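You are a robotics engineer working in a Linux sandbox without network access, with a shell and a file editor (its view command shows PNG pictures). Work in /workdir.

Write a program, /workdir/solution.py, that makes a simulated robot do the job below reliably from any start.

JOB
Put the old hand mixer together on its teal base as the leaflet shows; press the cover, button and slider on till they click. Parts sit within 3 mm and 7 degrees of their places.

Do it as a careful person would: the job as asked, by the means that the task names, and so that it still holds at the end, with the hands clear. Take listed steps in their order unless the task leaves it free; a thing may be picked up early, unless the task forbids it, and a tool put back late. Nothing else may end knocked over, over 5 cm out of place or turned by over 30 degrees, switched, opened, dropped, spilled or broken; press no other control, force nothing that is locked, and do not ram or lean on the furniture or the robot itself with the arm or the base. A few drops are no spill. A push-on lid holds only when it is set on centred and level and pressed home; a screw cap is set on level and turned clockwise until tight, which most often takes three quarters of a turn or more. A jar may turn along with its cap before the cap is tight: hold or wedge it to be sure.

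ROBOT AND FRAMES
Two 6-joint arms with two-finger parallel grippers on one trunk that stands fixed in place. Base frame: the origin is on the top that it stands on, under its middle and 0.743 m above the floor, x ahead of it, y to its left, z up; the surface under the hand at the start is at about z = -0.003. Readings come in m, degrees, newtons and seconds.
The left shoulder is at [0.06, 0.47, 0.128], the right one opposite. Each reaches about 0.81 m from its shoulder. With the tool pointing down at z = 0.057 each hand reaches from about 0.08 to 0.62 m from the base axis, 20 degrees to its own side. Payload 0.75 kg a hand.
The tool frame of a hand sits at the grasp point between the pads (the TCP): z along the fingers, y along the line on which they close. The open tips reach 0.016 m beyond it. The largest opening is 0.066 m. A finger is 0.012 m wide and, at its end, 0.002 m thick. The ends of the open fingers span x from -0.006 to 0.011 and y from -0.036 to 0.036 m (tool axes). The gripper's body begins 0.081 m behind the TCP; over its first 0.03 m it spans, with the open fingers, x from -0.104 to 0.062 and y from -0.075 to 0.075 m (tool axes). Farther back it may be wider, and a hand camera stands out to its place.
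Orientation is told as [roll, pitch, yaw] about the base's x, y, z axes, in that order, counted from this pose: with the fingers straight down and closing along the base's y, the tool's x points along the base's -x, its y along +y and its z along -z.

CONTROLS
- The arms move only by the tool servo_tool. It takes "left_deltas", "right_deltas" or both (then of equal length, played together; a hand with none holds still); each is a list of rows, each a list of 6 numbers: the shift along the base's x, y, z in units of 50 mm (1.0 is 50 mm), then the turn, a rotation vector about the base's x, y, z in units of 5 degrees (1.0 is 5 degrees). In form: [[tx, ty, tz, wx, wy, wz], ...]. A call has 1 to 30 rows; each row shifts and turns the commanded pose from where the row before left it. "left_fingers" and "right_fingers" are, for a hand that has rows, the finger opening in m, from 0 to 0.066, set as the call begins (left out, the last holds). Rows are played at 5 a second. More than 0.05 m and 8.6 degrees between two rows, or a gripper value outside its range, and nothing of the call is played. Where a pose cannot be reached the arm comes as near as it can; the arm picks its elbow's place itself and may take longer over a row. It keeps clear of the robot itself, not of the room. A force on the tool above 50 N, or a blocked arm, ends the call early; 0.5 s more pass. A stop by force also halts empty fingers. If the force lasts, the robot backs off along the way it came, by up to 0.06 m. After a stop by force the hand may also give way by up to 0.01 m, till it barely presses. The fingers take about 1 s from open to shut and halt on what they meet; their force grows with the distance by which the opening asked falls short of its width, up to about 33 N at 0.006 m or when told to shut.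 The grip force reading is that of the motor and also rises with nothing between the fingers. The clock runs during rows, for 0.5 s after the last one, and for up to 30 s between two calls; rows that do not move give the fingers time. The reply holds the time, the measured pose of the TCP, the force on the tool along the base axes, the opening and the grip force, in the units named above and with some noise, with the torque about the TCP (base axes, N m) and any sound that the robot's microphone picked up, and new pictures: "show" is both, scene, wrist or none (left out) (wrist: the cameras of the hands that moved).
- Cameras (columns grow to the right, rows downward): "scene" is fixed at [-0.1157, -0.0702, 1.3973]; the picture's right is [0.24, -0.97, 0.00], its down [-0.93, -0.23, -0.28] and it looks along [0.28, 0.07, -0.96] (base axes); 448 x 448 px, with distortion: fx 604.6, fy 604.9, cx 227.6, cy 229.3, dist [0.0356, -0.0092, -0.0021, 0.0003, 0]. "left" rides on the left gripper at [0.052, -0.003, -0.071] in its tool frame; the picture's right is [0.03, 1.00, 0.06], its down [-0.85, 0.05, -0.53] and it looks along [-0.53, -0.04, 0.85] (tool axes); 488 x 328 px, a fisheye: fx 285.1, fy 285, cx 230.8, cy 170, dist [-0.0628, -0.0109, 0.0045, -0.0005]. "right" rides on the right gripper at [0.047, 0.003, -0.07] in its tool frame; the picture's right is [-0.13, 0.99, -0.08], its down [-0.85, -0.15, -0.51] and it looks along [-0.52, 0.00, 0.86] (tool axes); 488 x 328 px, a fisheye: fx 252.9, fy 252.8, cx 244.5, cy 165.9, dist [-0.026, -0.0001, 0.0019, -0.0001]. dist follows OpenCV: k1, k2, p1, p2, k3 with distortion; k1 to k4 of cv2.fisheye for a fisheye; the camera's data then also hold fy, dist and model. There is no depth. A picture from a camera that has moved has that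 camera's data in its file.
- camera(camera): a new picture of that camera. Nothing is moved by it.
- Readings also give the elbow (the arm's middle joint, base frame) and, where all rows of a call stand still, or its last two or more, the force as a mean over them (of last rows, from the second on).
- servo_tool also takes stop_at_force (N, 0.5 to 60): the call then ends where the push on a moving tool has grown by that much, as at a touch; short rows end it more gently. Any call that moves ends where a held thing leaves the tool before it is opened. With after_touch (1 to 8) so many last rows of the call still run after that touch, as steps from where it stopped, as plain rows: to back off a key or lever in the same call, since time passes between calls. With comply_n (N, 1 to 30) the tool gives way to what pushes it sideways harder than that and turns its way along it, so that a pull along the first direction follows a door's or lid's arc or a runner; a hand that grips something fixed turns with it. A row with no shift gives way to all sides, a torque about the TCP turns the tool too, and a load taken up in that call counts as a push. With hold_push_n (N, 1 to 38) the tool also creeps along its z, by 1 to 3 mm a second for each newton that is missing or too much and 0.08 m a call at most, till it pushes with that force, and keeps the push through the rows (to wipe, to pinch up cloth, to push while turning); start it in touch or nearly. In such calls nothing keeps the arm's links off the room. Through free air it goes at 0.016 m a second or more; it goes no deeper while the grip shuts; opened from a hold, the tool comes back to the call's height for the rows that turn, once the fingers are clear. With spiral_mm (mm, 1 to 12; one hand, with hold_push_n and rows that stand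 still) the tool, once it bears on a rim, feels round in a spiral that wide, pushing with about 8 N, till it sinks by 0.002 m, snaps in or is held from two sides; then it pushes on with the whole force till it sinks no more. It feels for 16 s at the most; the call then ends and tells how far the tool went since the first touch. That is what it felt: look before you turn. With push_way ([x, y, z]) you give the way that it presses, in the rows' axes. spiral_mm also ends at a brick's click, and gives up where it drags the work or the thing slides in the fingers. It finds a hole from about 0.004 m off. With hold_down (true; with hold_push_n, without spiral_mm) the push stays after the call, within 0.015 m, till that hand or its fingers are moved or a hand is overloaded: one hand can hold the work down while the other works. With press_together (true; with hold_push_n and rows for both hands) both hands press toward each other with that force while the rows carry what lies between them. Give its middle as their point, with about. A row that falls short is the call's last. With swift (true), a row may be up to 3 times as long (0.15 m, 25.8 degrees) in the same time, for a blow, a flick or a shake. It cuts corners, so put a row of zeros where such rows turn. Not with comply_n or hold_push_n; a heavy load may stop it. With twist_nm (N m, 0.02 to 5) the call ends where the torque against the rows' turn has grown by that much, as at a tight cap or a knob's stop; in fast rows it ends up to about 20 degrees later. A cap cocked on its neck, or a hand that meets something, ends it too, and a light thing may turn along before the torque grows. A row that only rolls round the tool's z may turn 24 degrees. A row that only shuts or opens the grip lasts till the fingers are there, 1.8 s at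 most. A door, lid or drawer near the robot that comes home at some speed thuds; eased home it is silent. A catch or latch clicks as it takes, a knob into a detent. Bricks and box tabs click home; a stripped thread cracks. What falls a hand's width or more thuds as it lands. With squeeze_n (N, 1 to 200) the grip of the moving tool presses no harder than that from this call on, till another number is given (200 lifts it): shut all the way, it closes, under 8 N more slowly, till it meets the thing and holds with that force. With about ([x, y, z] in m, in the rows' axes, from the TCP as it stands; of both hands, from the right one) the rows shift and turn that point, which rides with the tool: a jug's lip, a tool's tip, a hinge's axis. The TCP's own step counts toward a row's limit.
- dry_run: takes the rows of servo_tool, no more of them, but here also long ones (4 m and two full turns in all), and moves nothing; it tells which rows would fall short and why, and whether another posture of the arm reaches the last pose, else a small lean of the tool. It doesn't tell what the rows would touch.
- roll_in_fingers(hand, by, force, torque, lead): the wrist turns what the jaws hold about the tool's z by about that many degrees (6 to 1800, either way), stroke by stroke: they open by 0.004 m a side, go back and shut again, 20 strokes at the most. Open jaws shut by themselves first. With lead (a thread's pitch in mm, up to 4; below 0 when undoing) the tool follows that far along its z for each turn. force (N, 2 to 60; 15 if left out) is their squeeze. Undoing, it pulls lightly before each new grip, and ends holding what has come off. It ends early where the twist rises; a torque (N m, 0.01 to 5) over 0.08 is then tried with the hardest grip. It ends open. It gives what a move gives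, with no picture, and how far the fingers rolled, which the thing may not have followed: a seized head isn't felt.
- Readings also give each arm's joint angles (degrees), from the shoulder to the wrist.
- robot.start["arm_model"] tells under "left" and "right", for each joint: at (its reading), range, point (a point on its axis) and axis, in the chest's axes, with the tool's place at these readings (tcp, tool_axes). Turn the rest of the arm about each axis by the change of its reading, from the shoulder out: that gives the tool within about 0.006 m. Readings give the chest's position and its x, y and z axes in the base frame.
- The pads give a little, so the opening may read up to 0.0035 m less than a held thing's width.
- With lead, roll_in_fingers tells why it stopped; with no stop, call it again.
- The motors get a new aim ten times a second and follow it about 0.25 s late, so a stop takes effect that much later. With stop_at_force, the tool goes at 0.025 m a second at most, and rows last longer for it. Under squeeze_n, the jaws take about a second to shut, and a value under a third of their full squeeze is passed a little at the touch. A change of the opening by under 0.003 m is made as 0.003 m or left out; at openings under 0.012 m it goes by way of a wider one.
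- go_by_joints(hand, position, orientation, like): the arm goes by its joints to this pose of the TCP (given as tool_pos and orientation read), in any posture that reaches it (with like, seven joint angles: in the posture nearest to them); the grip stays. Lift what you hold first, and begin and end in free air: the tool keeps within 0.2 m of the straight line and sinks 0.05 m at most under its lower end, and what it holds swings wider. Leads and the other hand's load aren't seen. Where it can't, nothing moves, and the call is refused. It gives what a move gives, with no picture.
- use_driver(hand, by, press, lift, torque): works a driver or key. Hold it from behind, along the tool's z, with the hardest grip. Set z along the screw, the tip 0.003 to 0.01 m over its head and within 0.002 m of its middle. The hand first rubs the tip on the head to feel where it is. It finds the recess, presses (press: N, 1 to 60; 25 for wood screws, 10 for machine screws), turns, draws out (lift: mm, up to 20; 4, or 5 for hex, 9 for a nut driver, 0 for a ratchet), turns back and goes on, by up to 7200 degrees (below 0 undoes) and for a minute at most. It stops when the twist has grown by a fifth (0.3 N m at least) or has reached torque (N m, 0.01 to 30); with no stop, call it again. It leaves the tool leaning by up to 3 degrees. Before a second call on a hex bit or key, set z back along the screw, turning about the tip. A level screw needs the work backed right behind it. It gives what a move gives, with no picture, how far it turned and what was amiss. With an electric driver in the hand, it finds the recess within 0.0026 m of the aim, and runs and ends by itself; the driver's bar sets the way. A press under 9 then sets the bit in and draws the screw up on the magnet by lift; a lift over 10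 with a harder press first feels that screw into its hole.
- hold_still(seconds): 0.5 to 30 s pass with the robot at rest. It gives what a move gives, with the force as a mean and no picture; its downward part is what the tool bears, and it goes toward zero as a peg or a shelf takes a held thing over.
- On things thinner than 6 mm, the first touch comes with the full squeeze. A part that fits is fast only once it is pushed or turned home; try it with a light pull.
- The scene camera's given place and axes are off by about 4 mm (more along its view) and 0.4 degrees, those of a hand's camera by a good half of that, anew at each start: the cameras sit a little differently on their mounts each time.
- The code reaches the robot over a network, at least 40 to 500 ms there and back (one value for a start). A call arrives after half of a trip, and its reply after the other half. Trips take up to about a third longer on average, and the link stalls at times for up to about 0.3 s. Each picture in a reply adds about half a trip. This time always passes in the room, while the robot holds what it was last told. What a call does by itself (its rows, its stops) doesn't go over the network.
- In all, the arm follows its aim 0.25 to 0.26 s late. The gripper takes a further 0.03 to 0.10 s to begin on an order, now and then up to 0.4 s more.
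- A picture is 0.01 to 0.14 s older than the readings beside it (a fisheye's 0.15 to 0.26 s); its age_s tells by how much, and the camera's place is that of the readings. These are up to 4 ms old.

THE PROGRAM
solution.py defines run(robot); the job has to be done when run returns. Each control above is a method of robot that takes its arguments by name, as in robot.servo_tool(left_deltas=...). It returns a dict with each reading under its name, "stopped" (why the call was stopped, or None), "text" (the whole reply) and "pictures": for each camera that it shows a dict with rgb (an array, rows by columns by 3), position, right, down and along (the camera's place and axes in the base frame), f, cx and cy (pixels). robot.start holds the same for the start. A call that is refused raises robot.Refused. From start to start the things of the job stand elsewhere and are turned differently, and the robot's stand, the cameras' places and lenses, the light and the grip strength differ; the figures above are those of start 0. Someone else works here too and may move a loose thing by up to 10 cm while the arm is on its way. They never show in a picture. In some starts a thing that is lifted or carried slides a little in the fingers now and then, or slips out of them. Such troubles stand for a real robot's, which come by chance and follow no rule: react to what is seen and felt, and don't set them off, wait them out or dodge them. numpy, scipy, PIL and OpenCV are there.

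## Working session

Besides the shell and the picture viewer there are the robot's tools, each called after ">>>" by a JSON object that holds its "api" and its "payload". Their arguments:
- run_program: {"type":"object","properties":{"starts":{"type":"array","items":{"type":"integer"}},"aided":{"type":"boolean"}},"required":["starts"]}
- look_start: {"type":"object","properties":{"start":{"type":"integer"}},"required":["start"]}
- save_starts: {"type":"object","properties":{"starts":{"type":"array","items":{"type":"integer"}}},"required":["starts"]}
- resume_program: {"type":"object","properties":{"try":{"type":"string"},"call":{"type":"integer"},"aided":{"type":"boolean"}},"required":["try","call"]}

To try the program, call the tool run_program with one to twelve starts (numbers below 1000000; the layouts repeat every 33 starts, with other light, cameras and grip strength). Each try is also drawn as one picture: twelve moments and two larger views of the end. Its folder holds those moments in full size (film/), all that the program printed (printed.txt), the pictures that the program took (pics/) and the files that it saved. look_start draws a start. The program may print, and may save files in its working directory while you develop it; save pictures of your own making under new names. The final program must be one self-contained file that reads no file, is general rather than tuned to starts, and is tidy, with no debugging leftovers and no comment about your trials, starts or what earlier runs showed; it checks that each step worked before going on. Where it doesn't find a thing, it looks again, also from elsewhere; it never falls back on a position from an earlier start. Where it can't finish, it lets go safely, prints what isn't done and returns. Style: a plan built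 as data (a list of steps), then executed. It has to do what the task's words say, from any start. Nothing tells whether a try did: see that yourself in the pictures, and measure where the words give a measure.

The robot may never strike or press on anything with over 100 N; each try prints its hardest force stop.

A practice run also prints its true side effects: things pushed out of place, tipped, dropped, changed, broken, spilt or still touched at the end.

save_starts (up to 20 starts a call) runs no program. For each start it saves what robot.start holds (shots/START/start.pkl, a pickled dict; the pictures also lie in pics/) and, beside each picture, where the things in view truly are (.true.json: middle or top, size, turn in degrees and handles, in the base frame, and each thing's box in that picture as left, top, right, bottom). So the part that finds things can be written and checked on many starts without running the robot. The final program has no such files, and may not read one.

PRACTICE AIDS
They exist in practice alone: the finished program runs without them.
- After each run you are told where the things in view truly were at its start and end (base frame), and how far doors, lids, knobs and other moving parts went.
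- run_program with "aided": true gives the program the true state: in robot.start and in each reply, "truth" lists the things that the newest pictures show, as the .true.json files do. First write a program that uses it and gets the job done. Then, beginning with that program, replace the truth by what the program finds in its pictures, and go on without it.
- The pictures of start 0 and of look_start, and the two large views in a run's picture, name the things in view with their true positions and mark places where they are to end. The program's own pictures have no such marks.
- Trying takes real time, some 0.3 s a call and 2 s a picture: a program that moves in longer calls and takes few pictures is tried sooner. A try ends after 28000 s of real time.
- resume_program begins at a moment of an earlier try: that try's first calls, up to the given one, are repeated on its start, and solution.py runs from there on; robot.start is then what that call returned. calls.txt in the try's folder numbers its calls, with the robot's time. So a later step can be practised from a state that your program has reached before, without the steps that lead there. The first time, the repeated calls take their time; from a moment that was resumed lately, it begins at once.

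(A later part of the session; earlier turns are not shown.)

```bash
cd /workdir && cat dev/wrap.py dev/autolabel.py dev/label.py dev/aid.py dev/ed.py dev/viewnet.py dev/show.py dev/vl.py mont.py dev/raster.py
```

```text
"""dev: runs the program with logging; the truth (if any) only goes to the trace"""
from aid import *
import m_plan,traceback,functools
from m_plan import *
cv2.setNumThreads(1)
class Log:
    def __init__(s,robot):
        s.robot=robot;s.start=robot.start;s.Refused=robot.Refused;s.f=open('log.pks','wb');s.t=open('trace.txt','w',1);s.n=0;s.tag='';s.truth=[];pickle.dump(('start',{},robot.start,None),s.f)
    def say(s,*a): print(f'#{s.n}',*a,file=s.t)
    def __getattr__(s,name):
        def f(**k):
            s.n+=1
            try: r=getattr(s.robot,name)(**k)
            except s.Refused as e: s.say('REFUSED',name,str(e)[:200]);pickle.dump((s.tag,dict(k,call=name),{'refused':str(e),'text':''},None),s.f);raise
            pickle.dump((s.tag,dict(k,call=name),r,None),s.f);s.f.flush();s.truth=r.get('truth',[])
            odd=[l for l in r['text'].split('\n') if not l.startswith(('t:','left_','right_','chest','left joints','right joints'))]
            if odd and name=='servo_tool': s.say('  >',' | '.join(odd)[:300])
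            return {k:v for k,v in r.items() if k!='truth'}
        return f
def load(d):
    if os.path.exists(d+'/log.pkl'): return pickle.load(open(d+'/log.pkl','rb'))
    f=open(d+'/log.pks','rb');L=[]
    try:
        while 1: L.append(pickle.load(f))
    except (EOFError,pickle.UnpicklingError): return L
def instrument(A,r):
    w=A.world;cur={}
    def err(p):
        t=tof(p,r.truth);return None if not t else((apply(p.sized(),mid(p.kind))-t['centre'])/MM,t)
    def state(p):
        e,b=err(p),err(w.base);st=cur.get('step');out=f'{p.kind[:4]} tilt {angle(p.pose()[:3,2],UP):.0f}'
        if e: out+=f"/{e[1]['tilt']} err {e[0]-(b[0] if b and p is not w.base else 0)}"+('' if p.turns is ROUND else f" y{(bearing(*p.pose()[:2,0])-e[1]['yaw']+180)%360-180:.0f}")
        if st and st.skill=='fit' and st.kind==p.kind:
            o=apply(inv(A.seat(st)),p.pose()[:3,3])/MM
            if length(o[:2])<15: out+=f' seat {o} {p.turn_between(A.seat(st),p.pose()):.1f}'
        return out
    def hook(o,name,before=None,after=None):
        g=getattr(o,name)
        def f(*a,**k):
            if before: before(*a,**k)
            try: x=g(*a,**k)
            except Trouble as e:
                if not hasattr(e,'told'): e.told=1;r.say('TROUBLE',name,e)
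                raise
            if after: after(x,*a,**k)
            return x
        setattr(o,name,f)
    def begin(st): cur['step']=st;r.tag=st.skill+' '+st.kind;r.say('==',r.tag,f'cpu {time.process_time():.0f}')
    def surveyed(x,st): r.say('scale',round(w.base.size(),3),*[f'{p.kind[:4]}{err(p)[0] if err(p) else ""}' if p.found else 'NO '+p.kind for p in(w.board,w.leaflet,*w.parts) if not p.found or p.kind in('board','leaflet','base')])
    for n in('survey','place','fit','press'): hook(A,n,begin,surveyed if n=='survey' else None)
    def looked(fits,a,d=None):
        p=cur.get('p');f=fits.get(p);b=fits.get(w.base)
        r.say('  look',a.hand[0],f'{f.count}/{f.support:.2f}' if f else '-',f'b{b.count}/{b.support:.2f}' if b else '-',state(p) if p else '',*[f'MISS{q.misses}:{q.kind}' for q in w.parts if q.misses>cur.get(q,0)])
        for q in w.parts: cur[q]=q.misses
        pickle.dump(('belief',{},{'text':''},[(q.kind,q.found,q.pose(),isinstance(q.carrier,Arm)) for q in w.parts]),r.f)
    hook(A,'look',None,looked)
    hook(A,'inspect',lambda p:(cur.update(p=p),r.say(' inspect',p.kind,p.middle()/MM)))
    hook(A,'take',lambda p,l:r.say(' take',l.arm.hand,l.grasp.hold[:2],'lean',round(angle(l.start[:3,2],-UP)),round(angle(l.end[:3,2],-UP)),'swap' if l.hands_over else ''),lambda x,p,l:r.say('  open',round((l.arm.opening-l.grasp.width)/MM,1)))
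    hook(A,'lower',lambda a,p,*x:(cur.update(p=p),r.say(' lower')))
    for n in('put_down','let_go','free_hands'): hook(A,n,lambda *a,n=n:r.say(' '+n))
    def glided(x,a,T,speed=.3,**k):
        if speed<=.1: r.say('  glide lag',step_between(T@TIP,a.pose()@TIP)[:3]/MM)
    hook(A.driver,'glide',None,glided)
    hook(A.driver,'press',lambda a,m:cur.update(press=apply(a.pose(),TIP[:3,3])),lambda x,a,m:(cur.pop('press'),r.say('  pressed',m,x)))
    hook(A.driver,'play',None,lambda x,a,*y,**k:'press' in cur and r.say('   push',(apply(a.pose(),TIP[:3,3])-cur['press'])/MM,A.driver.reply[a.hand+'_force']))
def run(robot,plan=PLAN):
    r=Log(robot)
    try:
        A=Assembler(r);instrument(A,r);left=A.carry_out(plan);print('left',len(left),'calls',r.n,'cpu',round(time.process_time()));r.say('END left',len(left))
    except Exception: print(traceback.format_exc()[-500:]);r.say('CRASH',traceback.format_exc())
    return A
"""dev: labels the pictures of aided runs from truth + fitted calibration. usage: autolabel.py weights rundirs..."""
from label import *
from k_sight import *
from t16 import net
import glob
cv2.setNumThreads(1)
def shots(d):
    L=pickle.load(open(d+'/log.pkl','rb'));last=L[0][2];out=[]
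    for n,(tag,k,r,_) in enumerate(L[1:],1):
        if 'left_tool_pos' in r: last=r
        out+=[(h,p['rgb'],last,r['truth'],n,tag) for h,p in r.get('pictures',{}).items() if h!='scene']
    return L[0][2],out
def segments(w,start,S):
    """per picture: part -> segment (dict with truth list, pictures)"""
    cur={};per=[]
    for i,T in enumerate([start['truth']]+[s[3] for s in S]):
        for name,kind in NAMES.items():
            ts=[t for t in T if t['name']==name];ps=[p for p in w.parts if p.kind==kind]
            if not ps or not ts: continue
            ps=min(itertools.permutations(ps,len(ts)),key=lambda q:sum(length(np.subtract(cur[p]['t']['centre'],t['centre']))**.5 if p in cur else .15 for p,t in zip(q,ts)))
            for p,t in zip(ps,ts):
                o=cur.get(p,{}).get('t')
                if not o or abs(np.subtract(o['centre'],t['centre'])).sum()>.0015 or abs(o['tilt']-t['tilt'])>1 or (p.turns is not ROUND and abs(o['yaw']-t['yaw'])>(p.shape.radius<.05)):
                    cur[p]=dict(t=t,pics=[],part=p)
                    if not o:
                        for x in per: x[p]=cur[p]
                if i: cur[p]['pics'].append(i-1)
        per.append(dict(cur))
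    return per[1:]
def options(p,t,s):
    out=[];tl=t['tilt'];sp=np.arange(0,360,.5)
    if tl>177: out=[rz(t['yaw'])@rx(180)]
    elif p.turns is ROUND: out=rz(range(0,360,5 if tl>12 else 30))@ry(tl)
    else:
        for az in t['yaw']+(np.arange(0,360,10) if tl<60 else np.add.outer([90,-90],[0,-2,2,-4,4,-7,7,-10,10,-15,15,-20,20] if p.kind=='cover' else [0]).ravel()):
            f=rz(az)@ry(tl);x=(f@rz(sp))[:,:2,0];out.append(f@rz(sp[abs((bearing(*x.T)-t['yaw']+180)%360-180).argmin()]) if(az-t['yaw'])%180!=90 else rz(t['yaw'])@rx(tl*(1 if(az-t['yaw'])%360>180 else -1)))
        if tl>=60 and p.kind!='cover': out+=[rz(t['yaw']+a+(b if abs(tl-90)<3 else 0))@ry(k*tl) for a in(0,180) for k in(1,-1) for b in(range(0,180,6) if abs(tl-90)<3 else[0])]
    return pose(t['centre'])@np.array(out)@pose(-mid(p.kind)*s)
def solve(N,d):
    start,S=shots(d);w=World(start);feed(w,start['truth']);s=w.base.size();w.scale.loosen(np.eye(1)*1e-3,0);per=segments(w,start,S);cams={};C={};w.board.put(w.board.value,doubt(0,0))
    def sight(i,rough):
        h,rgb,r,*_=S[i]
        for a in w.arms.values(): a.read(r)
        return Sight(w,w.arms[h],N(rgb),rough)
    for ps in(0,1,2):
        now={}
        for i in range(len(S)):
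            if ps==0 and i>40: break
            X=sight(i,(4,1.5,1)[ps])
            for p in w.parts:
                g=per[i].get(p);p.found=bool(g) and(ps>0 or g['t']['tilt']<2)
                if p.found and now.get(p) is not g:
                    t=g['t'];now[p]=g;p.put(g.get('pose',tpose(t,s)),doubt((.6,.4,.2)[ps],.4 if t['tilt']<1 or ps==2 else min(t['tilt'],2)))
            if X.arm.opening>.0656 and ps<2 and i<40: X.follow(w.fingers[X.arm])
            res={}
            for p in w.parts:
                if p.found and i in per[i][p]['pics']:
                    st=Study(X,p);rows=st.rows();f=st.track(rows@w.belief.spread@rows.T)
                    if f.count:
                        su=w.belief.surprise(f.rows@rows,f.misses);res[p]=(f.support,su,f.count)
                        if f.support>.4 and su<5: w.belief.correct(f.rows@rows,f.misses)
            if ps==1:
                for p,g in now.items(): g['pose']=p.pose()
            if ps==2: yield w,X,i,S[i],res,per[i]
        if ps==0:
            for i,x in enumerate(S): w.arms[x[0]].read(x[2]);cams[i]=w.arms[x[0]].camera.pose()
            for g in {id(g):g for x in per for g in x.values()}.values():
                t,p=g['t'],g['part']
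                if t['tilt']>2:
                    F=options(p,t,s);sc=np.zeros(len(F));g['sure']=0
                    for i in sorted(g['pics'],key=lambda i:length(cams[i][:3,3]-t['centre']))[:5]:
                        X=sight(i,1);E=inv(cams[i]);m=apply(E,np.array(t['centre']));gr=np.moveaxis(np.indices((21,21))-10,0,-1).reshape(-1,2)*p.shape.radius/10
                        rays=unit(m+gr@swing(UP,m).T[:2]);rays=rays[X.arm.lens.shows(rays)];px=X.arm.lens.pixels(rays);Study(X,p);gain=X.read(OWN,px)/2-1.5*X.read(BACKDROP,px)
                        for k,f in enumerate(F): _,b,l,_=cast([(p.shape,E@p.sized(f))],rays);sc[k]+=((X.read(l,px)+gain)*(b==0)).sum()/length(m)
                        g['sure']+=X.read(OWN,px).sum()/length(m)
                    g['pose']=F[sc.argmax()];g['sure']=sc.max()/(g['sure']+100)
if __name__=='__main__':
    N=net(sys.argv[1])
    for d in sys.argv[2:]:
        name=os.path.basename(d.rstrip('/'));sup=[];bad=0;crops={};os.system(f'rm -rf /workdir/data/real/{name}')
        for w,X,i,x,res,seg in solve(N,d):
            un={}
            for p,g in seg.items():
                r=res.get(p,(.5,0,0))
                if g['t']['tilt']>2 and g['sure']<.15: un[p]=-12
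                elif i not in g['pics'] and not(g['pics'] and min(g['pics'])<i<max(g['pics'])): un[p]=-12
                elif r[1]>5 and r[2]>15: un[p]=2
            bad+=sum(p in res for p in un);sup+=list(res.values());lab=label_picture(w,X.arm,unsure=un);store(name,i,x[1],lab)
            for p,r in res.items():
                g=seg[p]
                if g['t']['tilt']>2 and r[2]>g.get('best',0):
                    g['best']=r[2];m=apply(inv(X.arm.camera.pose()),p.middle());k=int(p.shape.radius/length(m)*600)+10
                    crops[id(g)]=(cv2.resize(cv2.getRectSubPix(over(x[1],lab),(k,k),X.arm.lens.pixels(m)),(180,180)),f"{name[9:]} {p.kind[:4]} {g['sure']:.1f} {r[0]:.1f}")
        pickle.dump(list(crops.values()),open(d+'/crops.pkl','wb'))
        sup=np.array(sup);print(name,i+1,'support',np.percentile(sup[:,0]*100,[10,50,90]),'surprise',np.percentile(sup[:,1],[50,90,99]),'unsure',bad,'/',len(sup),*[a.offsets.value for a in w.arms.values()],flush=True)
        pickle.dump({h:(a.stand.value,a.offsets.value,a.camera.value) for h,a in w.arms.items()},open(d+'/cal.pkl','wb'))
"""dev: label maps for real pictures from a posed world"""
from raster import *
def dil(m,r): return cv2.dilate(m.astype(np.uint8),cv2.getStructuringElement(cv2.MORPH_ELLIPSE,(2*r+1,)*2))>0
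def band(m,r): return dil(m,r)&dil(~m,r)
def label_picture(w,a,frames=None,unsure={}):
    """frames: thing -> pose in camera frame (sized) overriding the world; unsure: thing -> ignore band px (negative: ignore all)"""
    E=inv(a.camera.pose());o=w.mate(a);things=[t for t in(w.board,w.leaflet,*w.parts) if t.found];n=len(things)
    T=[(t.shape,(frames or {}).get(t,E@t.sized())) for t in things];cam=lambda b:[(s,E@f) for s,f in b]
    l0,b0,d0=fish(T,a.lens);lab,b,d=fish(T+cam(a.bodies()[:2]+o.bodies()[:2]),a.lens);_,bl,dl=fish(cam(o.bodies()[2:]+a.bodies()[3:-2]+[(MAST,np.eye(4))]),a.lens)
    part=dil(b0>=2,2);vague=band(l0==CARD,10)|band(l0==PINE,2);vague&=~part&(b<n)
    own=(b==n)|(b==n+1);near=cv2.erode(np.where(own,d,9).astype(np.float32),np.ones((41,41)));soft=band(own,18)&(near<.045)|band(own,4)&(near<.06)
    far=cv2.erode(dl.astype(np.float32),np.ones((15,15)));soft|=dil(bl>=0,7)&(far<d)
    rays=a.lens.rays(np.stack(np.meshgrid(np.arange(0,488,4)+1.5,np.arange(0,328,4)+1.5),-1));rays=cv2.resize(rays,(488,328))
    back=apply(inv(E@o.pose()),(rays*d[...,None]).reshape(-1,3))[:,2].reshape(d.shape);soft|=band(b>n+1,3)&dil((b>n+1)&(back<-.025),3)
    yy,xx=np.mgrid[:328,:488];soft|=np.hypot(xx-a.lens.centre[0],yy-a.lens.centre[1])>250
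    lab=lab.copy();lab[vague]=254;lab[soft]=254;lab[soft&part]=255
    for t,r in unsure.items():
        if t in things: m=b0==things.index(t);lab[(dil(m,-r) if r<0 else dil(m,r)&dil((l0!=np.roll(l0,1,0))|(l0!=np.roll(l0,1,1)),r))&(~own|band(own,2))]=255
    return lab
def store(name,i,rgb,lab):
    os.makedirs(f'/workdir/data/real/{name}',exist_ok=True);cv2.imwrite(f'/workdir/data/real/{name}/{i:03d}.png',np.dstack([rgb,lab]),[cv2.IMWRITE_PNG_COMPRESSION,0])
def over(rgb,lab):
    im=rgb[...,::-1].copy();im[lab==255]=im[lab==255]//2+(120,0,0);im[lab==254]=im[lab==254]//4*3+(60,20,0);e=((lab!=np.roll(lab,1,0))&(np.roll(lab,1,0)<254)|(lab!=np.roll(lab,1,1))&(np.roll(lab,1,1)<254))&(lab<254);im[e]=im[e]//2+(127,0,127);return im
if __name__=='__main__':
    from mont import mont
    ims=[]
    for run in('006','010','013','014','017'):
        L=pickle.load(open(f'/workdir/runs/{run}_start13/log.pkl','rb'));i=0
        if run!='017': w=World(L[0][2]);feed(w,L[0][2]['truth']);calibrate(w)
        for tag,k,r,_ in L[1:]:
            if 'left_tool_pos' in r:
                for a in w.arms.values(): a.read(r)
            for t in r['truth']:
                ps=[p for p in w.parts if p.kind==NAMES.get(t['name'])]
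                if ps:
                    oth=[x for x in r['truth'] if x['name']==t['name'] and x is not t]
                    p=min(ps,key=lambda p:length(p.middle()-t['centre'])**.3-sum(length(p.middle()-x['centre'])**.3 for x in oth));p.put(tpose(t,w.base.size()),doubt(1,1));p.tilt=t['tilt']
            for h,p in r.get('pictures',{}).items():
                if h=='scene': continue
                lab=label_picture(w,w.arms[h],unsure={t:-25 for t in w.parts if getattr(t,'tilt',0)>2});store('s13',int(run)*100+i,p['rgb'],lab);i+=1
                if (run,i) in(('014',3),('014',21),('014',40),('017',17),('010',4),('014',28)): ims.append(over(p['rgb'],lab))
    mont(ims,3,.95)
"""dev helpers: truth-fed world and logging robot"""
import sys;sys.path[:0]=['/workdir/src','/workdir/dev','/workdir']
import os;os.environ.setdefault('OPENBLAS_NUM_THREADS','1')
import pickle,time
from i_motion import *
np.set_printoptions(precision=1,suppress=True,linewidth=200)
U=np.array([MM]*3+[1]*3)
NAMES={'mixer base':'base','mixer motor':'motor','capacitor':'capacitor','switch block':'switch','gear spindle':'gear','gear bridge':'bridge','eject spring':'spring','eject plunger':'plunger','mixer cover':'cover','eject button':'button','speed slider':'slider','pine work board':'board','mixer leaflet':'leaflet'}
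MID=dict(motor=(-26.5,0,18.5),cover=(0,0,52.3),slider=(0,0,7),switch=(0,0,44),leaflet=(0,0,132.5))
def mid(k): return np.array(MID[k])*MM if k in MID else KINDS[k].shape.middle
def tpose(t,s):
    k=NAMES[t['name']];return pose(t['centre'])@rz(t['yaw'])@rx(t['tilt'] if t['tilt']>20 else 0)@pose(-mid(k)*(1 if k=='leaflet' else s))
def feed(w,truth):
    s=[t['size'][0]/.78 for t in truth if 'board' in t['name']][0];w.scale.value=np.array([s]);left=[w.board,w.leaflet]+list(w.parts)
    for t in truth:
        if t['name'] in NAMES:
            p=next(p for p in left if p.kind==NAMES[t['name']]);left.remove(p);p.put(tpose(t,s),doubt(1,1));p.found=True
def tof(p,truth):
    return min((t for t in truth if NAMES.get(t['name'])==p.kind),key=lambda t:length(p.middle()-t['centre']),default=None)
def calibrate(w):
    CAL=pickle.load(open('/workdir/dev/cal13.pkl','rb'))
    for h,a in w.arms.items():
        x=CAL[h];S0=shift(.06,SIDE[h]*.47,0);a.stand.value=nudged(S0,x[12:18]*U)@inv(S0)@a.shoulder;a.offsets.value=x[:6]*a.signs;a.camera.value=nudged(a.camera.value,x[6:12]*U)
class Rec:
    def __init__(s,robot): s.robot=robot;s.start=robot.start;s.Refused=robot.Refused;s.log=[('start',{},robot.start,None)];s.tag=None
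    def __getattr__(s,name):
        def f(**k):
            r=getattr(s.robot,name)(**k);s.log.append((s.tag,dict(k,call=name),r,None))
            odd=[l for l in r['text'].split('\n') if not l.startswith(('t:','left_','right_','chest','left joints','right joints'))]
            if odd and name!='camera': print(f'   #{len(s.log)-1}',' | '.join(odd)[:400])
            return r
        return f
    def save(s): pickle.dump(s.log,open('log.pkl','wb'))
def sub(p,*pairs):
    p=p if p[0]=='/' else '/workdir/src/'+p;s=open(p).read()
    for a,b in pairs:
        assert s.count(a)==1,(p,a,s.count(a));s=s.replace(a,b)
    open(p,'w').write(s)
def between(p,a,b,new):
    """replaces from the start of a up to (not including) b; b None = end of file"""
    p=p if p[0]=='/' else '/workdir/src/'+p;s=open(p).read();assert s.count(a)==1,(a,s.count(a));i=s.index(a);j=len(s) if b is None else s.index(b,i+1);open(p,'w').write(s[:i]+new+s[j:])
from raster import *
import train,glob
from show import pics,mont
P=train.views(np.load(sys.argv[1]));ims=[];act=None
for a in sys.argv[2:]:
    r,i=a.split(':');rgb=cv2.imread(f'/workdir/shots/{i}/pics/000_{r}.png')[...,::-1] if r in HANDS else pics(r)[int(i)][2]['rgb']
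    t0=time.time();p=train.predict(P,rgb);t=time.time()-t0;lab=cv2.resize(p,None,fx=2,fy=2).argmax(2);ims.append(np.r_[rgb[:,60:-60,::-1],PAL[lab][:,60:-60]])
    A=[(x[3]>0).mean((0,1)) for x in train.forward(P,train.prep(rgb[:320,:480]))[1] if x[0]=='c'];act=A if act is None else [x+y for x,y in zip(act,A)]
print(t,'dead',[int((x<.003).sum()) for x in act],'on',[round(float(x.mean())/len(ims),2) for x in act]);mont(ims,4,.95)
import sys;sys.path[:0]=['/workdir/dev','/workdir']
from lib0 import *
from mont import mont
def pics(run):
    L=pickle.load(open(glob.glob(f'/workdir/runs/{run}_*/log.pkl')[0],'rb'))
    return [(tag,h,p,r) for tag,k,r,c in L[1:] for h,p in r.get('pictures',{}).items()]
if __name__=='__main__':
    P=pics(sys.argv[1]);w=int(sys.argv[2]);ims=[];lab=[]
    for i,(tag,h,p,r) in enumerate(P):
        if any(n in str(tag) for n in sys.argv[5:]):
            im=p['rgb'][...,::-1]
            if w: im=cv2.getRectSubPix(im,(w,w),(p['cx'],p['cy']-.15*p['f']))
            ims.append(im);lab.append(f'{i} {tag}')
    mont(ims,int(sys.argv[3]),float(sys.argv[4]),rot=True,labels=lab)
"""view labelled pictures: vl.py dir:idx ..."""
from label import *
from mont import mont
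import glob
ims=[]
for a in sys.argv[1:]:
    d,i=a.split(':');o=cv2.imread(glob.glob(f'/workdir/data/real/*{d}/{int(i):03d}.png')[0],-1);ims.append(over(o[...,:3],o[...,3]))
mont(ims,3,1,labels=sys.argv[1:])
import cv2,numpy as np,sys
def mont(ims,cols,scale=1,out='v/a.png',rot=False,labels=None):
    ims=[cv2.imread(i) if isinstance(i,str) else i for i in ims]
    if rot: ims=[i[::-1,::-1] for i in ims]
    ims=[cv2.resize(np.ascontiguousarray(i),None,fx=scale,fy=scale,interpolation=cv2.INTER_CUBIC if scale>1 else cv2.INTER_AREA) for i in ims]
    h=max(i.shape[0] for i in ims);w=max(i.shape[1] for i in ims)
    rows=(len(ims)+cols-1)//cols
    M=np.zeros((rows*h,cols*w,3),np.uint8)
    for k,i in enumerate(ims):
        y,x=k//cols*h,k%cols*w
        M[y:y+i.shape[0],x:x+i.shape[1]]=i
        if labels: 
            cv2.putText(M,str(labels[k]),(x+3,y+13),0,0.45,(0,0,0),3);cv2.putText(M,str(labels[k]),(x+3,y+13),0,0.45,(255,255,255),1)
    cv2.imwrite(out,M)
if __name__=='__main__':
    import os
    a=sys.argv
    mont(a[5:],int(a[2]),float(a[3]),a[1],a[4]=='r',[os.path.basename(x)[:-4] for x in a[5:]])
"""dev: z-buffer rasteriser for a pinhole camera"""
import sys;sys.path[:0]=['/workdir/src','/workdir/dev','/workdir']
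from aid import *
def raster(T,K,W,H):
    """T (n,3,3) camera-frame triangles; K 3x3. Returns tri index (-1 none) and z."""
    a,b,c=T.transpose(1,0,2);E=np.stack([np.cross(a,b),np.cross(b,c),np.cross(c,a)],1);vol=(E[:,0]*c).sum(1)
    z=T[...,2];ok=(vol<-1e-18)&(z.max(1)>1e-3);P=T@K.T;behind=z.min(1)<=1e-3
    uv=P[...,:2]/np.maximum(z,1e-3)[...,None];lo=uv.min(1);hi=uv.max(1);lo[behind]=0;hi[behind]=(W,H)
    y0=np.ceil(np.clip(lo[:,1],0,H)).astype(int);y1=np.floor(np.clip(hi[:,1],-1,H-1)).astype(int)
    ids=np.flatnonzero(ok&(y1>=y0)&(hi[:,0]>=0)&(lo[:,0]<=W-1))
    L=(E[ids]/vol[ids,None,None])@np.linalg.inv(K);n=y1[ids]-y0[ids]+1
    t=np.repeat(np.arange(len(ids)),n);y=np.arange(n.sum())-np.repeat(np.cumsum(n)-n-y0[ids],n)
    A=L[t,:,0];B=L[t,:,1]*y[:,None]+L[t,:,2];A=np.where(abs(A)<1e-14,1e-14,A);X=-B/A
    x0=np.ceil(np.clip(np.where(A>0,X,-1).max(1)-1e-6,0,W)).astype(int);x1=np.floor(np.clip(np.where(A<0,X,W).min(1)+1e-6,-1,W-1)).astype(int)
    m=np.maximum(x1-x0+1,0);x=np.arange(m.sum())-np.repeat(np.cumsum(m)-m-x0,m)
    iz=np.repeat(A.sum(1),m)*x+np.repeat(B.sum(1),m)
    key=((np.clip(iz,0,1e4)*1e7).astype(np.int64)<<20)|np.repeat(ids[t]+1,m);buf=np.zeros(W*H,np.int64);np.maximum.at(buf,np.repeat(y*W,m)+x,key)
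    return ((buf&0xfffff)-1).reshape(H,W),(1e7/np.maximum(buf>>20,1e6)).reshape(H,W).astype(np.float32)
def soup(placed):
    T=np.concatenate([apply(f,s.points)[s.faces] for s,f in placed])
    return T,np.concatenate([s.labels for s,f in placed]+[[0]]).astype(np.uint8),np.concatenate([np.full(len(s.faces),i) for i,(s,f) in enumerate(placed)]+[[-1]])
_maps={}
def fish(placed,lens,f=400):
    """label, body index and distance pictures for a fisheye camera (frames in the camera frame)"""
    key=tuple(lens.focal)+tuple(lens.centre)
    if key not in _maps:
        if len(_maps)>4: _maps.clear()
        w,h=lens.size;r=lens.rays(np.stack(np.meshgrid(np.arange(w),np.arange(h)),-1));tiles=[]
        for xs in(slice(0,w//2),slice(w//2,w)):
            q=r[:,xs];R=swing(q[h//2,w//4],UP);q=q@R.T;uv=q[...,:2]/q[...,2:]*f;o=np.floor(uv.min((0,1)));ij=np.round(uv-o).astype(int)
            tiles.append((R,np.array([[f,0,-o[0]],[0,f,-o[1]],[0,0,1]]),ij,q[...,2]))
        _maps[key]=tiles
    T,lab,body=soup(placed);I=[];D=[]
    for R,K,ij,cz in _maps[key]:
        t,z=raster(T@R.T,K,*(ij.max((0,1))+1));I.append(t[ij[...,1],ij[...,0]]);D.append(z[ij[...,1],ij[...,0]]/cz)
    I=np.hstack(I);return lab[I],body[I],np.hstack(D)
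LN='ROOM PINE ROBOT HOLE SHELL TRAY RIM BRASS CAN CAN_TOP BLOCK LEVER CONTACTS WHEEL PIN SPINDLE STACK COIL SHAFT FAN PLATE POST WIRE CUP STEM HOOD LINING HANDLE KNOB SLIDE CARD HUB KNOB_TOP SLIDE_TOP BORE BRIM STACK_TOP BLOCK_TOP PLATE_SIDE CUP_TOP'.split()
PAL=np.random.default_rng(5).integers(40,256,(256,3)).astype(np.uint8);PAL[0]=0;PAL[1]=(40,70,90);PAL[2]=90;PAL[255]=255
```

```bash
cd /workdir && cat dev/train.py dev/crops.py dev/pack.py; wc -l runs/019_*/trace.txt; ls runs/019_start100 | head; ls runs/019_start100/pics | wc -l; du -sh runs data; df -h /workdir | tail -1
```

```text
"""dev: trains the segmentation net. usage: train.py out steps lr [init] [real share]"""
import os;os.environ['OPENBLAS_NUM_THREADS']='1';os.environ['MALLOC_TRIM_THRESHOLD_']='500000000'
import sys,glob,time,pickle,ctypes,numpy as np,cv2,multiprocessing as mp
from scipy.linalg.blas import sgemm
libc=ctypes.CDLL('libc.so.6');libc.mallopt(-1,500000000);libc.mallopt(-3,30000000)
cv2.setNumThreads(1);F=np.float32;NL=40
CH=(24,40,56,64);DEP=(1,2,1,2)
SH=[]
for l,c in enumerate(CH): SH+=[(9,12,c) if l==0 else (1,4*CH[l-1],c)]+[(9,c,c)]*DEP[l]
for l in(2,1,0): SH+=[(1,CH[l+1],CH[l]),(9,CH[l],CH[l])]
SH+=[(1,CH[0],48),(1,48,NL)]
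NP=sum(k*a*b+b for k,a,b in SH)
def views(v):
    o=0;out=[]
    for k,a,b in SH: out.append((v[o:o+k*a*b].reshape(k,a,b),v[o+k*a*b:o+k*a*b+b]));o+=k*a*b+b
    return out
def fold(x): h,w,c=x.shape;return x.reshape(h//2,2,w//2,2*c).swapaxes(1,2).reshape(h//2,w//2,4*c)
def unfold(x): h,w,c=x.shape;return x.reshape(h,w,2,c//2).swapaxes(1,2).reshape(2*h,2*w,c//4)
def pad(x):
    h,w,c=x.shape;p=np.empty((h+3,w+1,c),F);p[0]=0;p[-2:]=0;p[:,0]=0;p[1:-2,1:]=x;return p.reshape(-1,c)
def cf(x,L):
    W,b=L;h,w,c=x.shape
    if len(W)==1: y=x.reshape(-1,c)@W[0];y+=b;return y.reshape(h,w,-1),x
    p=pad(x);n=h*(w+1);y=np.empty((n,len(b)),F);y[:]=b
    for k in range(9): o=k//3*(w+1)+k%3;sgemm(1,W[k].T,p[o:o+n].T,1,y.T,overwrite_c=1)
    return y.reshape(h,w+1,-1)[:,:w],p
def cb(g,p,L,G,need=True):
    W,b=L;h,w,c=g.shape
    if len(W)==1:
        g=g.reshape(-1,c);G[0][0]+=p.reshape(h*w,-1).T@g;G[1][:]+=np.ones(h*w,F)@g;return (g@W[0].T).reshape(h,w,-1)
    q=pad(g);n=h*(w+1);gc=q[w+2:w+2+n];G[1][:]+=np.ones(n,F)@gc;d=np.zeros((n,W.shape[1]),F)
    for k in range(9):
        o=k//3*(w+1)+k%3;sgemm(1,gc.T,p[o:o+n].T,1,G[0][k].T,trans_b=1,overwrite_c=1)
        if need: sgemm(1,W[8-k].T,q[o:o+n].T,1,d.T,trans_a=1,overwrite_c=1)
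    return d.reshape(h,w+1,-1)[:,:w]
def prep(rgb): return ((np.log(rgb+F(12))-F(4.3))/F(.7)).astype(F)
def forward(P,x):
    tape=[];it=iter(range(len(P)));skips=[]
    def op(x,res):
        i=next(it);y,p=cf(x,P[i]);y=np.maximum(y+x if res else y,0);tape.append(('c',i,p,y,res));return y
    for l in range(4):
        tape.append(('f',l));x=op(fold(x),0)
        for _ in range(DEP[l]): x=op(x,1)
        skips.append(x)
    for l in(2,1,0):
        i=next(it);y,p=cf(x,P[i]);h,w,c=y.shape;x=(skips[l].reshape(h,2,w,2,c)+y[:,None,:,None]).reshape(2*h,2*w,c);tape.append(('u',i,p,l));x=op(x,1)
    x=op(x,0);i=next(it);y,p=cf(x,P[i]);tape.append(('h',i,p));return y,tape
def backward(P,G,g,tape):
    sk={}
    for t in tape[:0:-1]:
        if t[0]=='h': g=cb(g,t[2],P[t[1]],G[t[1]])
        elif t[0]=='c':
            g=g*(t[3]>0);d=cb(g,t[2],P[t[1]],G[t[1]],t[1]>0);g=d+g if t[4] else d
        elif t[0]=='u': sk[t[3]]=g;g=g[::2]+g[1::2];g=cb(g[:,::2]+g[:,1::2],t[2],P[t[1]],G[t[1]])
        else: g=unfold(g)+sk[t[1]-1]
ONES=np.ones(NL,F)
def softmax(y):
    y=y.reshape(-1,NL);e=np.exp(np.clip(y,-25,60));e*=(1/(e@ONES))[:,None];return np.maximum(e,F(1e-8),out=e)
def predict(P,rgb):
    h,w=rgb.shape[:2];y=forward(P,np.pad(prep(rgb),((0,-h%16),(0,-w%16),(0,0)),'edge'))[0];return softmax(y).reshape(y.shape)[:h//2,:w//2]
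K4=np.array([1,3,3,1],F)/8;BG=(0,1,2,30)
def target(lab):
    cnt=np.bincount(lab.ravel(),minlength=256);ls=np.flatnonzero(cnt)
    t=np.array([cv2.sepFilter2D((lab==l).view(np.uint8),cv2.CV_32F,K4,K4,anchor=(1,1),borderType=cv2.BORDER_REPLICATE)[::2,::2] for l in ls]);ok=1
    if ls[-1]==255: ok=t[-1]<.1;t=t[:-1]/np.maximum(1-t[-1],.1);ls=ls[:-1]
    if not len(ls): return ls,None,None
    cw=np.where(np.isin(ls,BG+(254,)),.15,np.clip((400/cnt[ls])**.35,.35,2)).astype(F);w=cv2.dilate(np.tensordot(cw,t,1),np.ones((3,3)))*(1+3*(1-(t*t).sum(0)))*ok
    return ls,t.reshape(len(ls),-1).T,w.ravel().astype(F)
def augment(R,o,real):
    if R.random()<.5: o=o[::-1]
    if R.random()<.5: o=o[:,::-1]
    if R.random()<.5: o=o.swapaxes(0,1)
    im=np.ascontiguousarray(o[...,:3]);s=1 if real else .5
    lut=(np.arange(256)[:,None]/255)**np.exp(R.normal(0,.1*s))*np.exp(R.normal(0,.13*s)+R.normal(0,1,3)*[.04,.03,.08]*s)*255+R.normal(0,3*s)
    im=cv2.LUT(im,lut.astype(F)[None])
    if R.random()<.3*s: im=cv2.GaussianBlur(im,(0,0),R.uniform(.4,.8))
    n=R.standard_normal(im.shape,F)*F(R.uniform(0,.7))+R.standard_normal(im.shape[:2]+(1,),F);im+=cv2.GaussianBlur(n,(3,3),R.uniform(.3,.8))*F(R.uniform(0,2.5 if real else 4.5))
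    return np.clip(im,0,255),np.ascontiguousarray(o[...,3])
def real_crop(R,f):
    o=cv2.imread(f,-1);lab=o[...,3];n=R.choice([144,144,176,224]);h,w=lab.shape;ls=[l for l in np.unique(lab[::2,::2]) if l not in BG+(254,255,3)]
    if ls and R.random()<.75:
        i=R.choice(np.flatnonzero(lab==R.choice(ls)));y,x=np.array(divmod(i,w))+R.integers(-45,46,2)
    else: y,x=R.integers(h),R.integers(w)
    y,x=np.clip(y-n//2,0,h-n),np.clip(x-n//2,0,w-n);return o[y:y+n,x:x+n]
def ns(G):
    X=G/(np.linalg.norm(G)+1e-12);tr=X.shape[0]>X.shape[1];X=X.T if tr else X
    for _ in range(5): A=X@X.T;X=F(3.4445)*X+(F(-4.775)*A+F(2.0315)*A@A)@X
    return X.T if tr else X
def work(rank,v,gs,bar,out,steps,lr,share):
    R=np.random.default_rng([rank,int(time.time())]);v=np.frombuffer(v,F);gs=np.frombuffer(gs,F).reshape(2,-1);P=views(v);G=views(gs[rank]);G0,G1=views(gs[0]),views(gs[1]);M=views(np.zeros(NP,F));V=views(np.zeros(NP,F))
    syn=[(open(f,'rb',0),np.load(f,'r')) for f in glob.glob('/workdir/data/syn*.npy')];real=[glob.glob(d+'/*.png') for d in glob.glob('/workdir/data/real/*')];real=[r for r in real if r];pr=np.array([len(r)**.7 for r in real]);acc=np.zeros((2,2));t0=time.time()
    for step in range(1,steps+1):
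        gs[rank]=0
        for _ in range(6):
            re=R.random()<share
            if re: r=real[R.choice(len(real),p=pr/pr.sum())];o=real_crop(R,r[R.integers(len(r))])
            else: f,a=syn[R.integers(len(syn))];o=np.frombuffer(os.pread(f.fileno(),144*144*4,a.offset+int(R.integers(len(a)))*144*144*4),np.uint8).reshape(144,144,4)
            im,lab=augment(R,o,re);ls,t,w=target(lab)
            if t is None: continue
            y,tape=forward(P,prep(im));p=softmax(y)
            if ls[-1]==254:
                full=np.zeros_like(p);full[:,ls[:-1]]=t[:,:-1];q=p[:,BG];full[:,BG]+=t[:,-1:]*q/q.sum(1,keepdims=True);ls=np.union1d(ls[:-1],BG);t=full[:,ls]
            q=p[:,ls];acc[int(re)]+=(w@(t*np.log((t+1e-8)/q)).sum(1),w.sum())
            p[:,ls]=q-t;p*=w[:,None];p+=y.reshape(-1,NL)*F(2e-6);backward(P,G,p.reshape(y.shape),tape)
        bar.wait();k=lr*min(step/100,1,1.6*(1-step/steps)+.01)
        for i in range(rank,len(P),2):
            for j in(0,1):
                g=G0[i][j]+G1[i][j];m=M[i][j];m*=.93;m+=g
                if j==0 and 0<i<len(P)-1:
                    x=(g+F(.93)*m).reshape(-1,g.shape[-1]);P[i][j][:]*=1-k*.03;P[i][j][:]-=k*ns(x).reshape(g.shape)
                else:
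                    s=V[i][j];s*=.99;s+=.01*g*g;P[i][j][:]-=k*.2*.07*m/(np.sqrt(s/(1-.99**step))+1e-6)
        bar.wait()
        if rank==0 and (step%1000==0 or step in(50,steps)):
            print(step,(acc[:,0]/(acc[:,1]+1e-9)).round(3),round(time.time()-t0),flush=True);acc*=0;np.save(out,v)
if __name__=='__main__':
    a=sys.argv;v=mp.RawArray('f',NP);gs=mp.RawArray('f',2*NP);x=np.frombuffer(v,F);R=np.random.default_rng(0);print(NP)
    if len(a)>4: x[:]=np.load(a[4])
    else:
        for W,b in views(x): k,i,o=W.shape;W[:]=R.normal(0,(.4 if k==9 and i==o else 1.1)/np.sqrt(k*i),W.shape)
    bar=mp.Barrier(2);ps=[mp.Process(target=work,args=(r,v,gs,bar,a[1],int(a[2]),float(a[3]),float(a[5]) if len(a)>5 else 0)) for r in(0,1)]
    [p.start() for p in ps];[p.join() for p in ps]
import sys,pickle;sys.path.insert(0,'/workdir')
from mont import mont
C=[c for d in sys.argv[1:] for c in pickle.load(open(d+'/crops.pkl','rb'))][:48];mont([c[0] for c in C],8,labels=[c[1] for c in C])
"""dev: quantises weights -> src/z_weights.py. usage: pack.py weights [step in std]"""
import sys,zlib,base64,numpy as np,train
k=float(sys.argv[2]) if len(sys.argv)>2 else .1;out=b''
for W,b in train.views(np.load(sys.argv[1])):
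    st=np.maximum(W.std((0,1))*k*min(1,(W.size/20000)**.5),abs(W).max((0,1))/126).astype(np.float16)
    out+=st.tobytes()+b.astype(np.float16).tobytes()+np.round(W/st.astype(np.float32)).astype(np.int8).tobytes()
c=zlib.compressobj(9,strategy=zlib.Z_HUFFMAN_ONLY);t=base64.b85encode(c.compress(out)+c.flush()).decode()
open('/workdir/src/z_weights.py','w').write('# The Labeller\'s weights: for each layer its steps and biases (float16) and its weights (int8), deflated, in base 85.\nWEIGHTS = """\n'+'\n'.join(t[i:i+4000] for i in range(0,len(t),4000))+'\n"""\n');print(len(t))
  207 runs/019_start100/trace.txt
  181 runs/019_start110/trace.txt
  388 total
calls.txt
film
film.png
log.pks
pics
printed.txt
solution.py
trace.txt
310
857M	runs
4.2G	data
/dev/vda        252G  8.0G   74G  10% /
```

```bash
cd /workdir && cut -c1-130 runs/019_start100/trace.txt | sed -n 1,140p
```

```text
#0 == survey table cpu 0
#30   look r - - 
#32   look r - b60/0.70 
#34   look r - - 
#36   look r - b20/0.49 
#38   look r - b19/0.55 
#40   look r - - 
#42   look r - b267/0.82 
#44   look r - b222/0.78 
#46   look r - - 
#49   look l - b31/0.86 
#49 scale 0.924 boar[-2.1  5.1 -0.5] leaf base[-1.3  2.2 -0.5]
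#49 == place base cpu 8
#49  inspect base [209.7 -68.8  29.5]
#52   look r 245/0.81 b245/0.81 base tilt 0/0 err [-1.4  2.2 -0.6] y0
#52  inspect base [209.6 -68.8  29.4]
#54   look r 249/0.85 b249/0.85 base tilt 0/0 err [-1.6  1.6 -0.5] y0 MISS1:bridge
#54  take right ((-5, -37, 22), 5.5) lean 0 0 
#56   look r 171/0.87 b171/0.87 base tilt 0/0 err [-1.6  1.6 -0.4] y0 MISS1:cover
#59   look r 145/0.81 b145/0.81 base tilt 0/0 err [-1.6  1.6 -0.3] y0
#66   look r 128/0.67 b128/0.67 base tilt 1/1 err [-1.9  1.9 -0.3] y-0
#66   open -0.6
#66  put_down
#68   look r 131/0.71 b131/0.71 base tilt 1/1 err [-1.8  1.  -0.7] y0
#70   glide lag [-1.1 -0.6  1.6]
#70  let_go
#73   look r 159/0.87 b159/0.87 base tilt 0/0 err [-1.7  1.  -0.4] y0
#73  inspect base [289.3 -14.   29.6]
#75   look r 300/0.87 b300/0.87 base tilt 0/0 err [-1.3  1.4 -0.4] y1
#75 == fit capacitor cpu 10
#75  inspect capacitor [213.5  61.6  32.1]
#78   look l 66/0.88 b218/0.73 capa tilt 2/0 err [-1.1  0.2  0.5]
#78  take left ((0, 0, 28), 16) lean 2 0 
#80   look l 62/0.88 b195/0.90 capa tilt 1/0 err [-1.2  0.4  0.4]
#83   look l 77/0.91 b146/0.82 capa tilt 1/0 err [-1.2  0.5  0.5]
#88   look l 77/0.80 b214/0.89 capa tilt 1/0 err [-0.8  0.8  0.6]
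#88   open -1.4
#88  lower
#90   look l 74/0.80 b301/0.91 capa tilt 0/1 err [-0.5  0.4  0.9] seat [-0.6 -1.9 36.9] 0.2
#93   look r 33/0.82 b166/0.72 capa tilt 0/1 err [-0.1  0.6  0.3] seat [-0.7 -0.5 17.3] 0.4 MISS1:bridge
#96   look r 30/0.88 b213/0.82 capa tilt 0/0 err [-0.1  0.6  0.4] seat [-0.6 -0.5 17.5] 0.4
#97   look l 76/0.81 b278/0.85 capa tilt 0/0 err [-0.1  0.7  0.3] seat [-0.6 -0.4 17.4] 0.4
#102   glide lag [-0.1  0.7  0.5]
#103   glide lag [-0.   0.5  1.3]
#104   look r - b189/0.74 capa tilt 0/1 err [0.7 0.2 0.3] seat [ 0.3 -0.4  0.3] 0.1
#105   look l 61/0.76 b256/0.87 capa tilt 1/1 err [0.5 0.3 0.8] seat [ 0.3 -0.4  0.9] 0.7
#105  let_go
#108   look l 51/0.95 b307/0.89 capa tilt 0/0 err [-0.4  0.2  0.2] seat [ 0.2 -0.5  0.3] 0.2
#109   look r 41/0.89 b231/0.81 capa tilt 0/0 err [-0.4  0.2  0.4] seat [ 0.3 -0.4  0.5] 0.1
#109 == fit switch cpu 16
#109  inspect switch [287.8 286.4  55. ]
#113   look l 121/0.75 - swit tilt 0/0 err [-0.   0.3 -0.2] y179
#115   look l 97/0.71 - swit tilt 0/0 err [ 0.2  0.4 -0.3] y179
#117   look l 94/0.76 b125/0.63 swit tilt 0/0 err [ 0.   0.4 -0.3] y179 MISS1:bridge
#120   look l 130/0.72 - swit tilt 0/0 err [ 0.1  0.5 -0.3] y179
#120  take left ((0, 0, 36), 18) lean 0 0 
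#122   look l 82/0.70 b21/0.47 swit tilt 0/0 err [-0.   0.3 -0.2] y179
#125   look l 111/0.75 - swit tilt 0/0 err [ 0.   0.3 -0.2] y179
#131   look l 132/0.63 - swit tilt 1/0 err [ 1.3 -0.3 -0.8] y180
#131   open -1.2
#131  lower
#133   look l 131/0.66 b209/0.87 swit tilt 0/2 err [0.  0.3 1.5] y-180 seat [-0.8 -0.4 39.4] 0.3
#136   look r 103/0.73 b146/0.62 swit tilt 0/2 err [0.  0.3 1.5] y180 seat [ 0.6  0.4 22.5] 0.6
#140   look r 121/0.68 b210/0.75 swit tilt 0/2 err [-0.1  0.3  1.1] y-180 seat [ 0.5  0.5 22.1] 0.4
#141   look l 132/0.64 b194/0.79 swit tilt 0/2 err [-0.   0.4  1.1] y180 seat [ 0.5  0.5 22.1] 0.4
#147   glide lag [ 0.2 -0.3  1.7]
#148   glide lag [-0.6 -0.5  2.5]
#149    push [-0.5  0.4 -0.7] [-0.3, -1.5, 5.1]
#150    push [-0.4  0.9 -0.7] [-1.6, 2.5, 0.1]
#150   pressed 4 False
#151   look r - b198/0.72 swit tilt 0/1 err [0.7 0.7 0.8] y-180 seat [0.  0.9 0.8] 0.2
#152   look l 109/0.47 b195/0.76 swit tilt 0/1 err [0.2 0.1 1. ] y-180 seat [-0.7  0.6  0.9] 0.4
#152  let_go
#155   look l 62/0.51 b240/0.81 swit tilt 0/0 err [-0.9 -1.1  1. ] y178 seat [-0.7  0.1  1. ] 1.9 MISS1:spring
#156   look r 144/0.49 b250/0.77 swit tilt 0/0 err [-0.9 -1.   1. ] y178 seat [-0.6  0.2  1. ] 2.0
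#156 == fit gear cpu 20
#156  inspect gear [215.7 200.2  22.2]
#160   look l 75/0.73 - gear tilt 0/0 err [-0.9  0.2  0.2]
#160  take left ((0, 0, 29), 14) lean 0 0 
#162   look l 91/0.78 b62/0.88 gear tilt 0/0 err [-1.   0.3  0.1]
#165   look l 99/0.83 b17/0.97 gear tilt 0/0 err [-1.2  0.4  0.1]
#170   look l 80/0.49 b13/0.96 gear tilt 2/0 err [-1.2  0.4 -0.7]
#170   open -1.4
#170  lower
#172   look l 76/0.48 b264/0.86 gear tilt 0/2 err [ 0.2  0.  -0.1] seat [ 1.1  0.9 37.1] 0.4
#176   look r 39/0.51 b101/0.56 gear tilt 1/2 err [ 0.1  0.7 -0.4] seat [ 1.2  2.  14.8] 1.2
#179   look r - b130/0.59 gear tilt 1/2 err [ 0.1  0.6 -0.5] seat [ 1.2  1.9 14.8] 1.3
#180   look l 75/0.52 b247/0.84 gear tilt 1/2 err [-0.3  0.6 -0.8] seat [ 0.7  1.8 14.5] 0.4
#187   glide lag [0.5 0.  2.7]
#188   look r 53/0.51 b129/0.62 gear tilt 0/2 err [ 0.2 -0.8 -0.1] seat [ 0.3 -0.4 11.1] 0.4
#189   look l 73/0.48 b249/0.83 gear tilt 0/2 err [ 0.3 -0.4 -0.3] seat [ 0.7 -0.4 11. ] 0.3
#190   glide lag [ 0.2 -0.6  0.3]
#197   glide lag [ 0.3 -0.9  2. ]
#198   glide lag [ 0.  -0.7  2. ]
#199    push [ 0.   1.  -1.6] [-0.8, 2.1, 6.1]
#200    push [ 0.2  0.6 -1.4] [2.2, -4.0, 2.7]
#200   pressed 4 False
#201   look r - b123/0.59 gear tilt 0/1 err [-0.1 -0.5 -0.7] seat [ 0.2 -0.2 -0.4] 0.2 MISS1:gear
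#202   look l 73/0.69 b231/0.80 gear tilt 2/1 err [ 0.6 -0.6 -0.1] seat [0.1 0.1 0.1] 1.9
#202  let_go
#205   look l 88/0.74 b275/0.88 gear tilt 0/0 err [ 0.3 -0.5  0. ] seat [-0.3 -0.4  0.3] 0.1
#206   look r 58/0.46 b150/0.63 gear tilt 0/0 err [ 0.4 -0.7 -0.2] seat [-0.3 -0.5  0. ] 0.1
#206 == fit switch cpu 30
#206  inspect switch [257.9  -3.3  60.8]
#209   look r 76/0.78 b153/0.75 swit tilt 0/0 err [ 0.7  2.8 -4.3] y2 seat [ 1.2  3.6 -4.3] 178.2
#211   look r - b209/0.78 swit tilt 0/0 err [ 0.7  2.7 -4.2] y2 seat [ 1.2  3.6 -4.3] 178.3 MISS1:switch
#213   look r - b210/0.76 swit tilt 0/0 err [ 0.6  2.7 -4.2] y2 seat [ 1.1  3.5 -4.2] 178.3 MISS2:switch
#217   look l 85/0.55 b203/0.76 swit tilt 0/0 err [ 0.  -3.3 -3.9] y-177 seat [-1.5 -2.  -3.9] 2.9
#220   look r - b256/0.80 swit tilt 0/0 err [ 0.  -3.3 -3.9] y-177 seat [-1.5 -2.  -3.9] 2.9 MISS1:switch
#222   look r - b241/0.75 swit tilt 0/0 err [-0.  -3.4 -3.9] y-177 seat [-1.5 -2.  -3.9] 2.9 MISS1:spring
#224   look r - b216/0.61 swit tilt 0/0 err [-0.  -3.4 -3.9] y-177 seat [-1.5 -2.  -3.9] 2.9 MISS2:spring
#226   look r - b132/0.66 swit tilt 0/0 err [-0.  -3.3 -3.9] y-177 seat [-1.5 -2.  -3.9] 2.9
#229   look l - b188/0.86 swit tilt 0/0 err [-0.  -3.3 -3.9] y-177 seat [-1.5 -2.  -3.9] 2.9
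#232   look r - b76/0.82 swit tilt 0/0 err [-0.  -3.3 -3.9] y-177 seat [-1.5 -2.  -3.9] 2.9
#235   look l 15/0.96 b45/0.62 swit tilt 0/0 err [-1.1  5.2 -4. ] y-90 seat [ 0.   6.4 -4.1] 89.7
#237   look l - b198/0.85 swit tilt 0/0 err [-1.2  5.2 -4. ] y-90 seat [-0.   6.5 -4. ] 89.7 MISS1:gear
#239   look l - b211/0.78 swit tilt 0/0 err [-1.2  5.2 -4. ] y-90 seat [-0.   6.5 -4.1] 89.7 MISS1:switch
#241   look l - b204/0.82 swit tilt 0/0 err [-1.2  5.1 -4. ] y-90 seat [-0.   6.4 -4.1] 89.7 MISS2:switch
#241 TROUBLE inspect the switch can't be made out
#241  free_hands
#244 == fit switch cpu 37
#244  inspect switch [258.2   4.1  56.2]
#246   look l - b235/0.71 swit tilt 0/0 err [-1.2  5.1 -4.1] y-90 seat [-0.1  6.3 -4.1] 89.7
#248   look l - b269/0.77 swit tilt 0/0 err [-1.2  5.1 -4.1] y-90 seat [-0.   6.3 -4.1] 89.7
#250   look l 32/0.71 b190/0.76 swit tilt 1/0 err [-1.8 -6.5 -3.9] y-172 seat [-4.6 -4.  -3.9] 8.2
#253   look r 77/0.73 b224/0.73 swit tilt 0/0 err [ -7.2   6.8 -12.2] y-8 seat [ -4.8  10.  -12.2] 172.0 MISS1:spring MISS1:gear
#256   look l 69/0.67 b201/0.80 swit tilt 0/0 err [  9.5 -16.4 -13.7] y41
#259   look r 59/0.72 b212/0.72 swit tilt 0/0 err [ 2.6  2.3 -3.9] y1 seat [ 2.8  2.6 -3.9] 179.0
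#261   look r - b229/0.70 swit tilt 0/0 err [ 2.6  2.4 -3.9] y1 seat [ 2.7  2.6 -3.9] 179.0 MISS1:switch
#264   look l - b241/0.70 swit tilt 0/0 err [ 2.5  2.3 -3.9] y1 seat [ 2.6  2.6 -3.9] 179.0 MISS1:cover
#266   look l 93/0.59 b223/0.71 swit tilt 0/0 err [ 4.3 -3.  -3.7] y179 seat [ 2.5 -3.1 -3.7] 1.5
#269   look r - b163/0.72 swit tilt 0/0 err [ 4.3 -3.  -3.7] y179 seat [ 2.5 -3.1 -3.7] 1.5
#271   look r 104/0.61 b202/0.74 swit tilt 0/0 err [ 0.6  3.2 -3.8] y179 seat [ 1.1  3.9 -3.8] 1.2 MISS1:spring
#271  take right ((0, 0, 36), 20) lean 0 0 
#273   look r - b158/0.90 swit tilt 0/0 err [ 0.6  3.2 -3.8] y179 seat [ 1.1  4.  -3.8] 1.2 MISS1:switch MISS1:bridge
#273 TROUBLE take the switch is not where it was
#273  free_hands
#276 == fit switch cpu 43
#276  inspect switch [259.8   1.9  56.6]
#278   look l 71/0.66 b224/0.76 swit tilt 0/0 err [ 8.2 -8.4 -4.3] y-18 seat [ 4.4 -9.5 -4.3] 162.1 MISS2:spring
```

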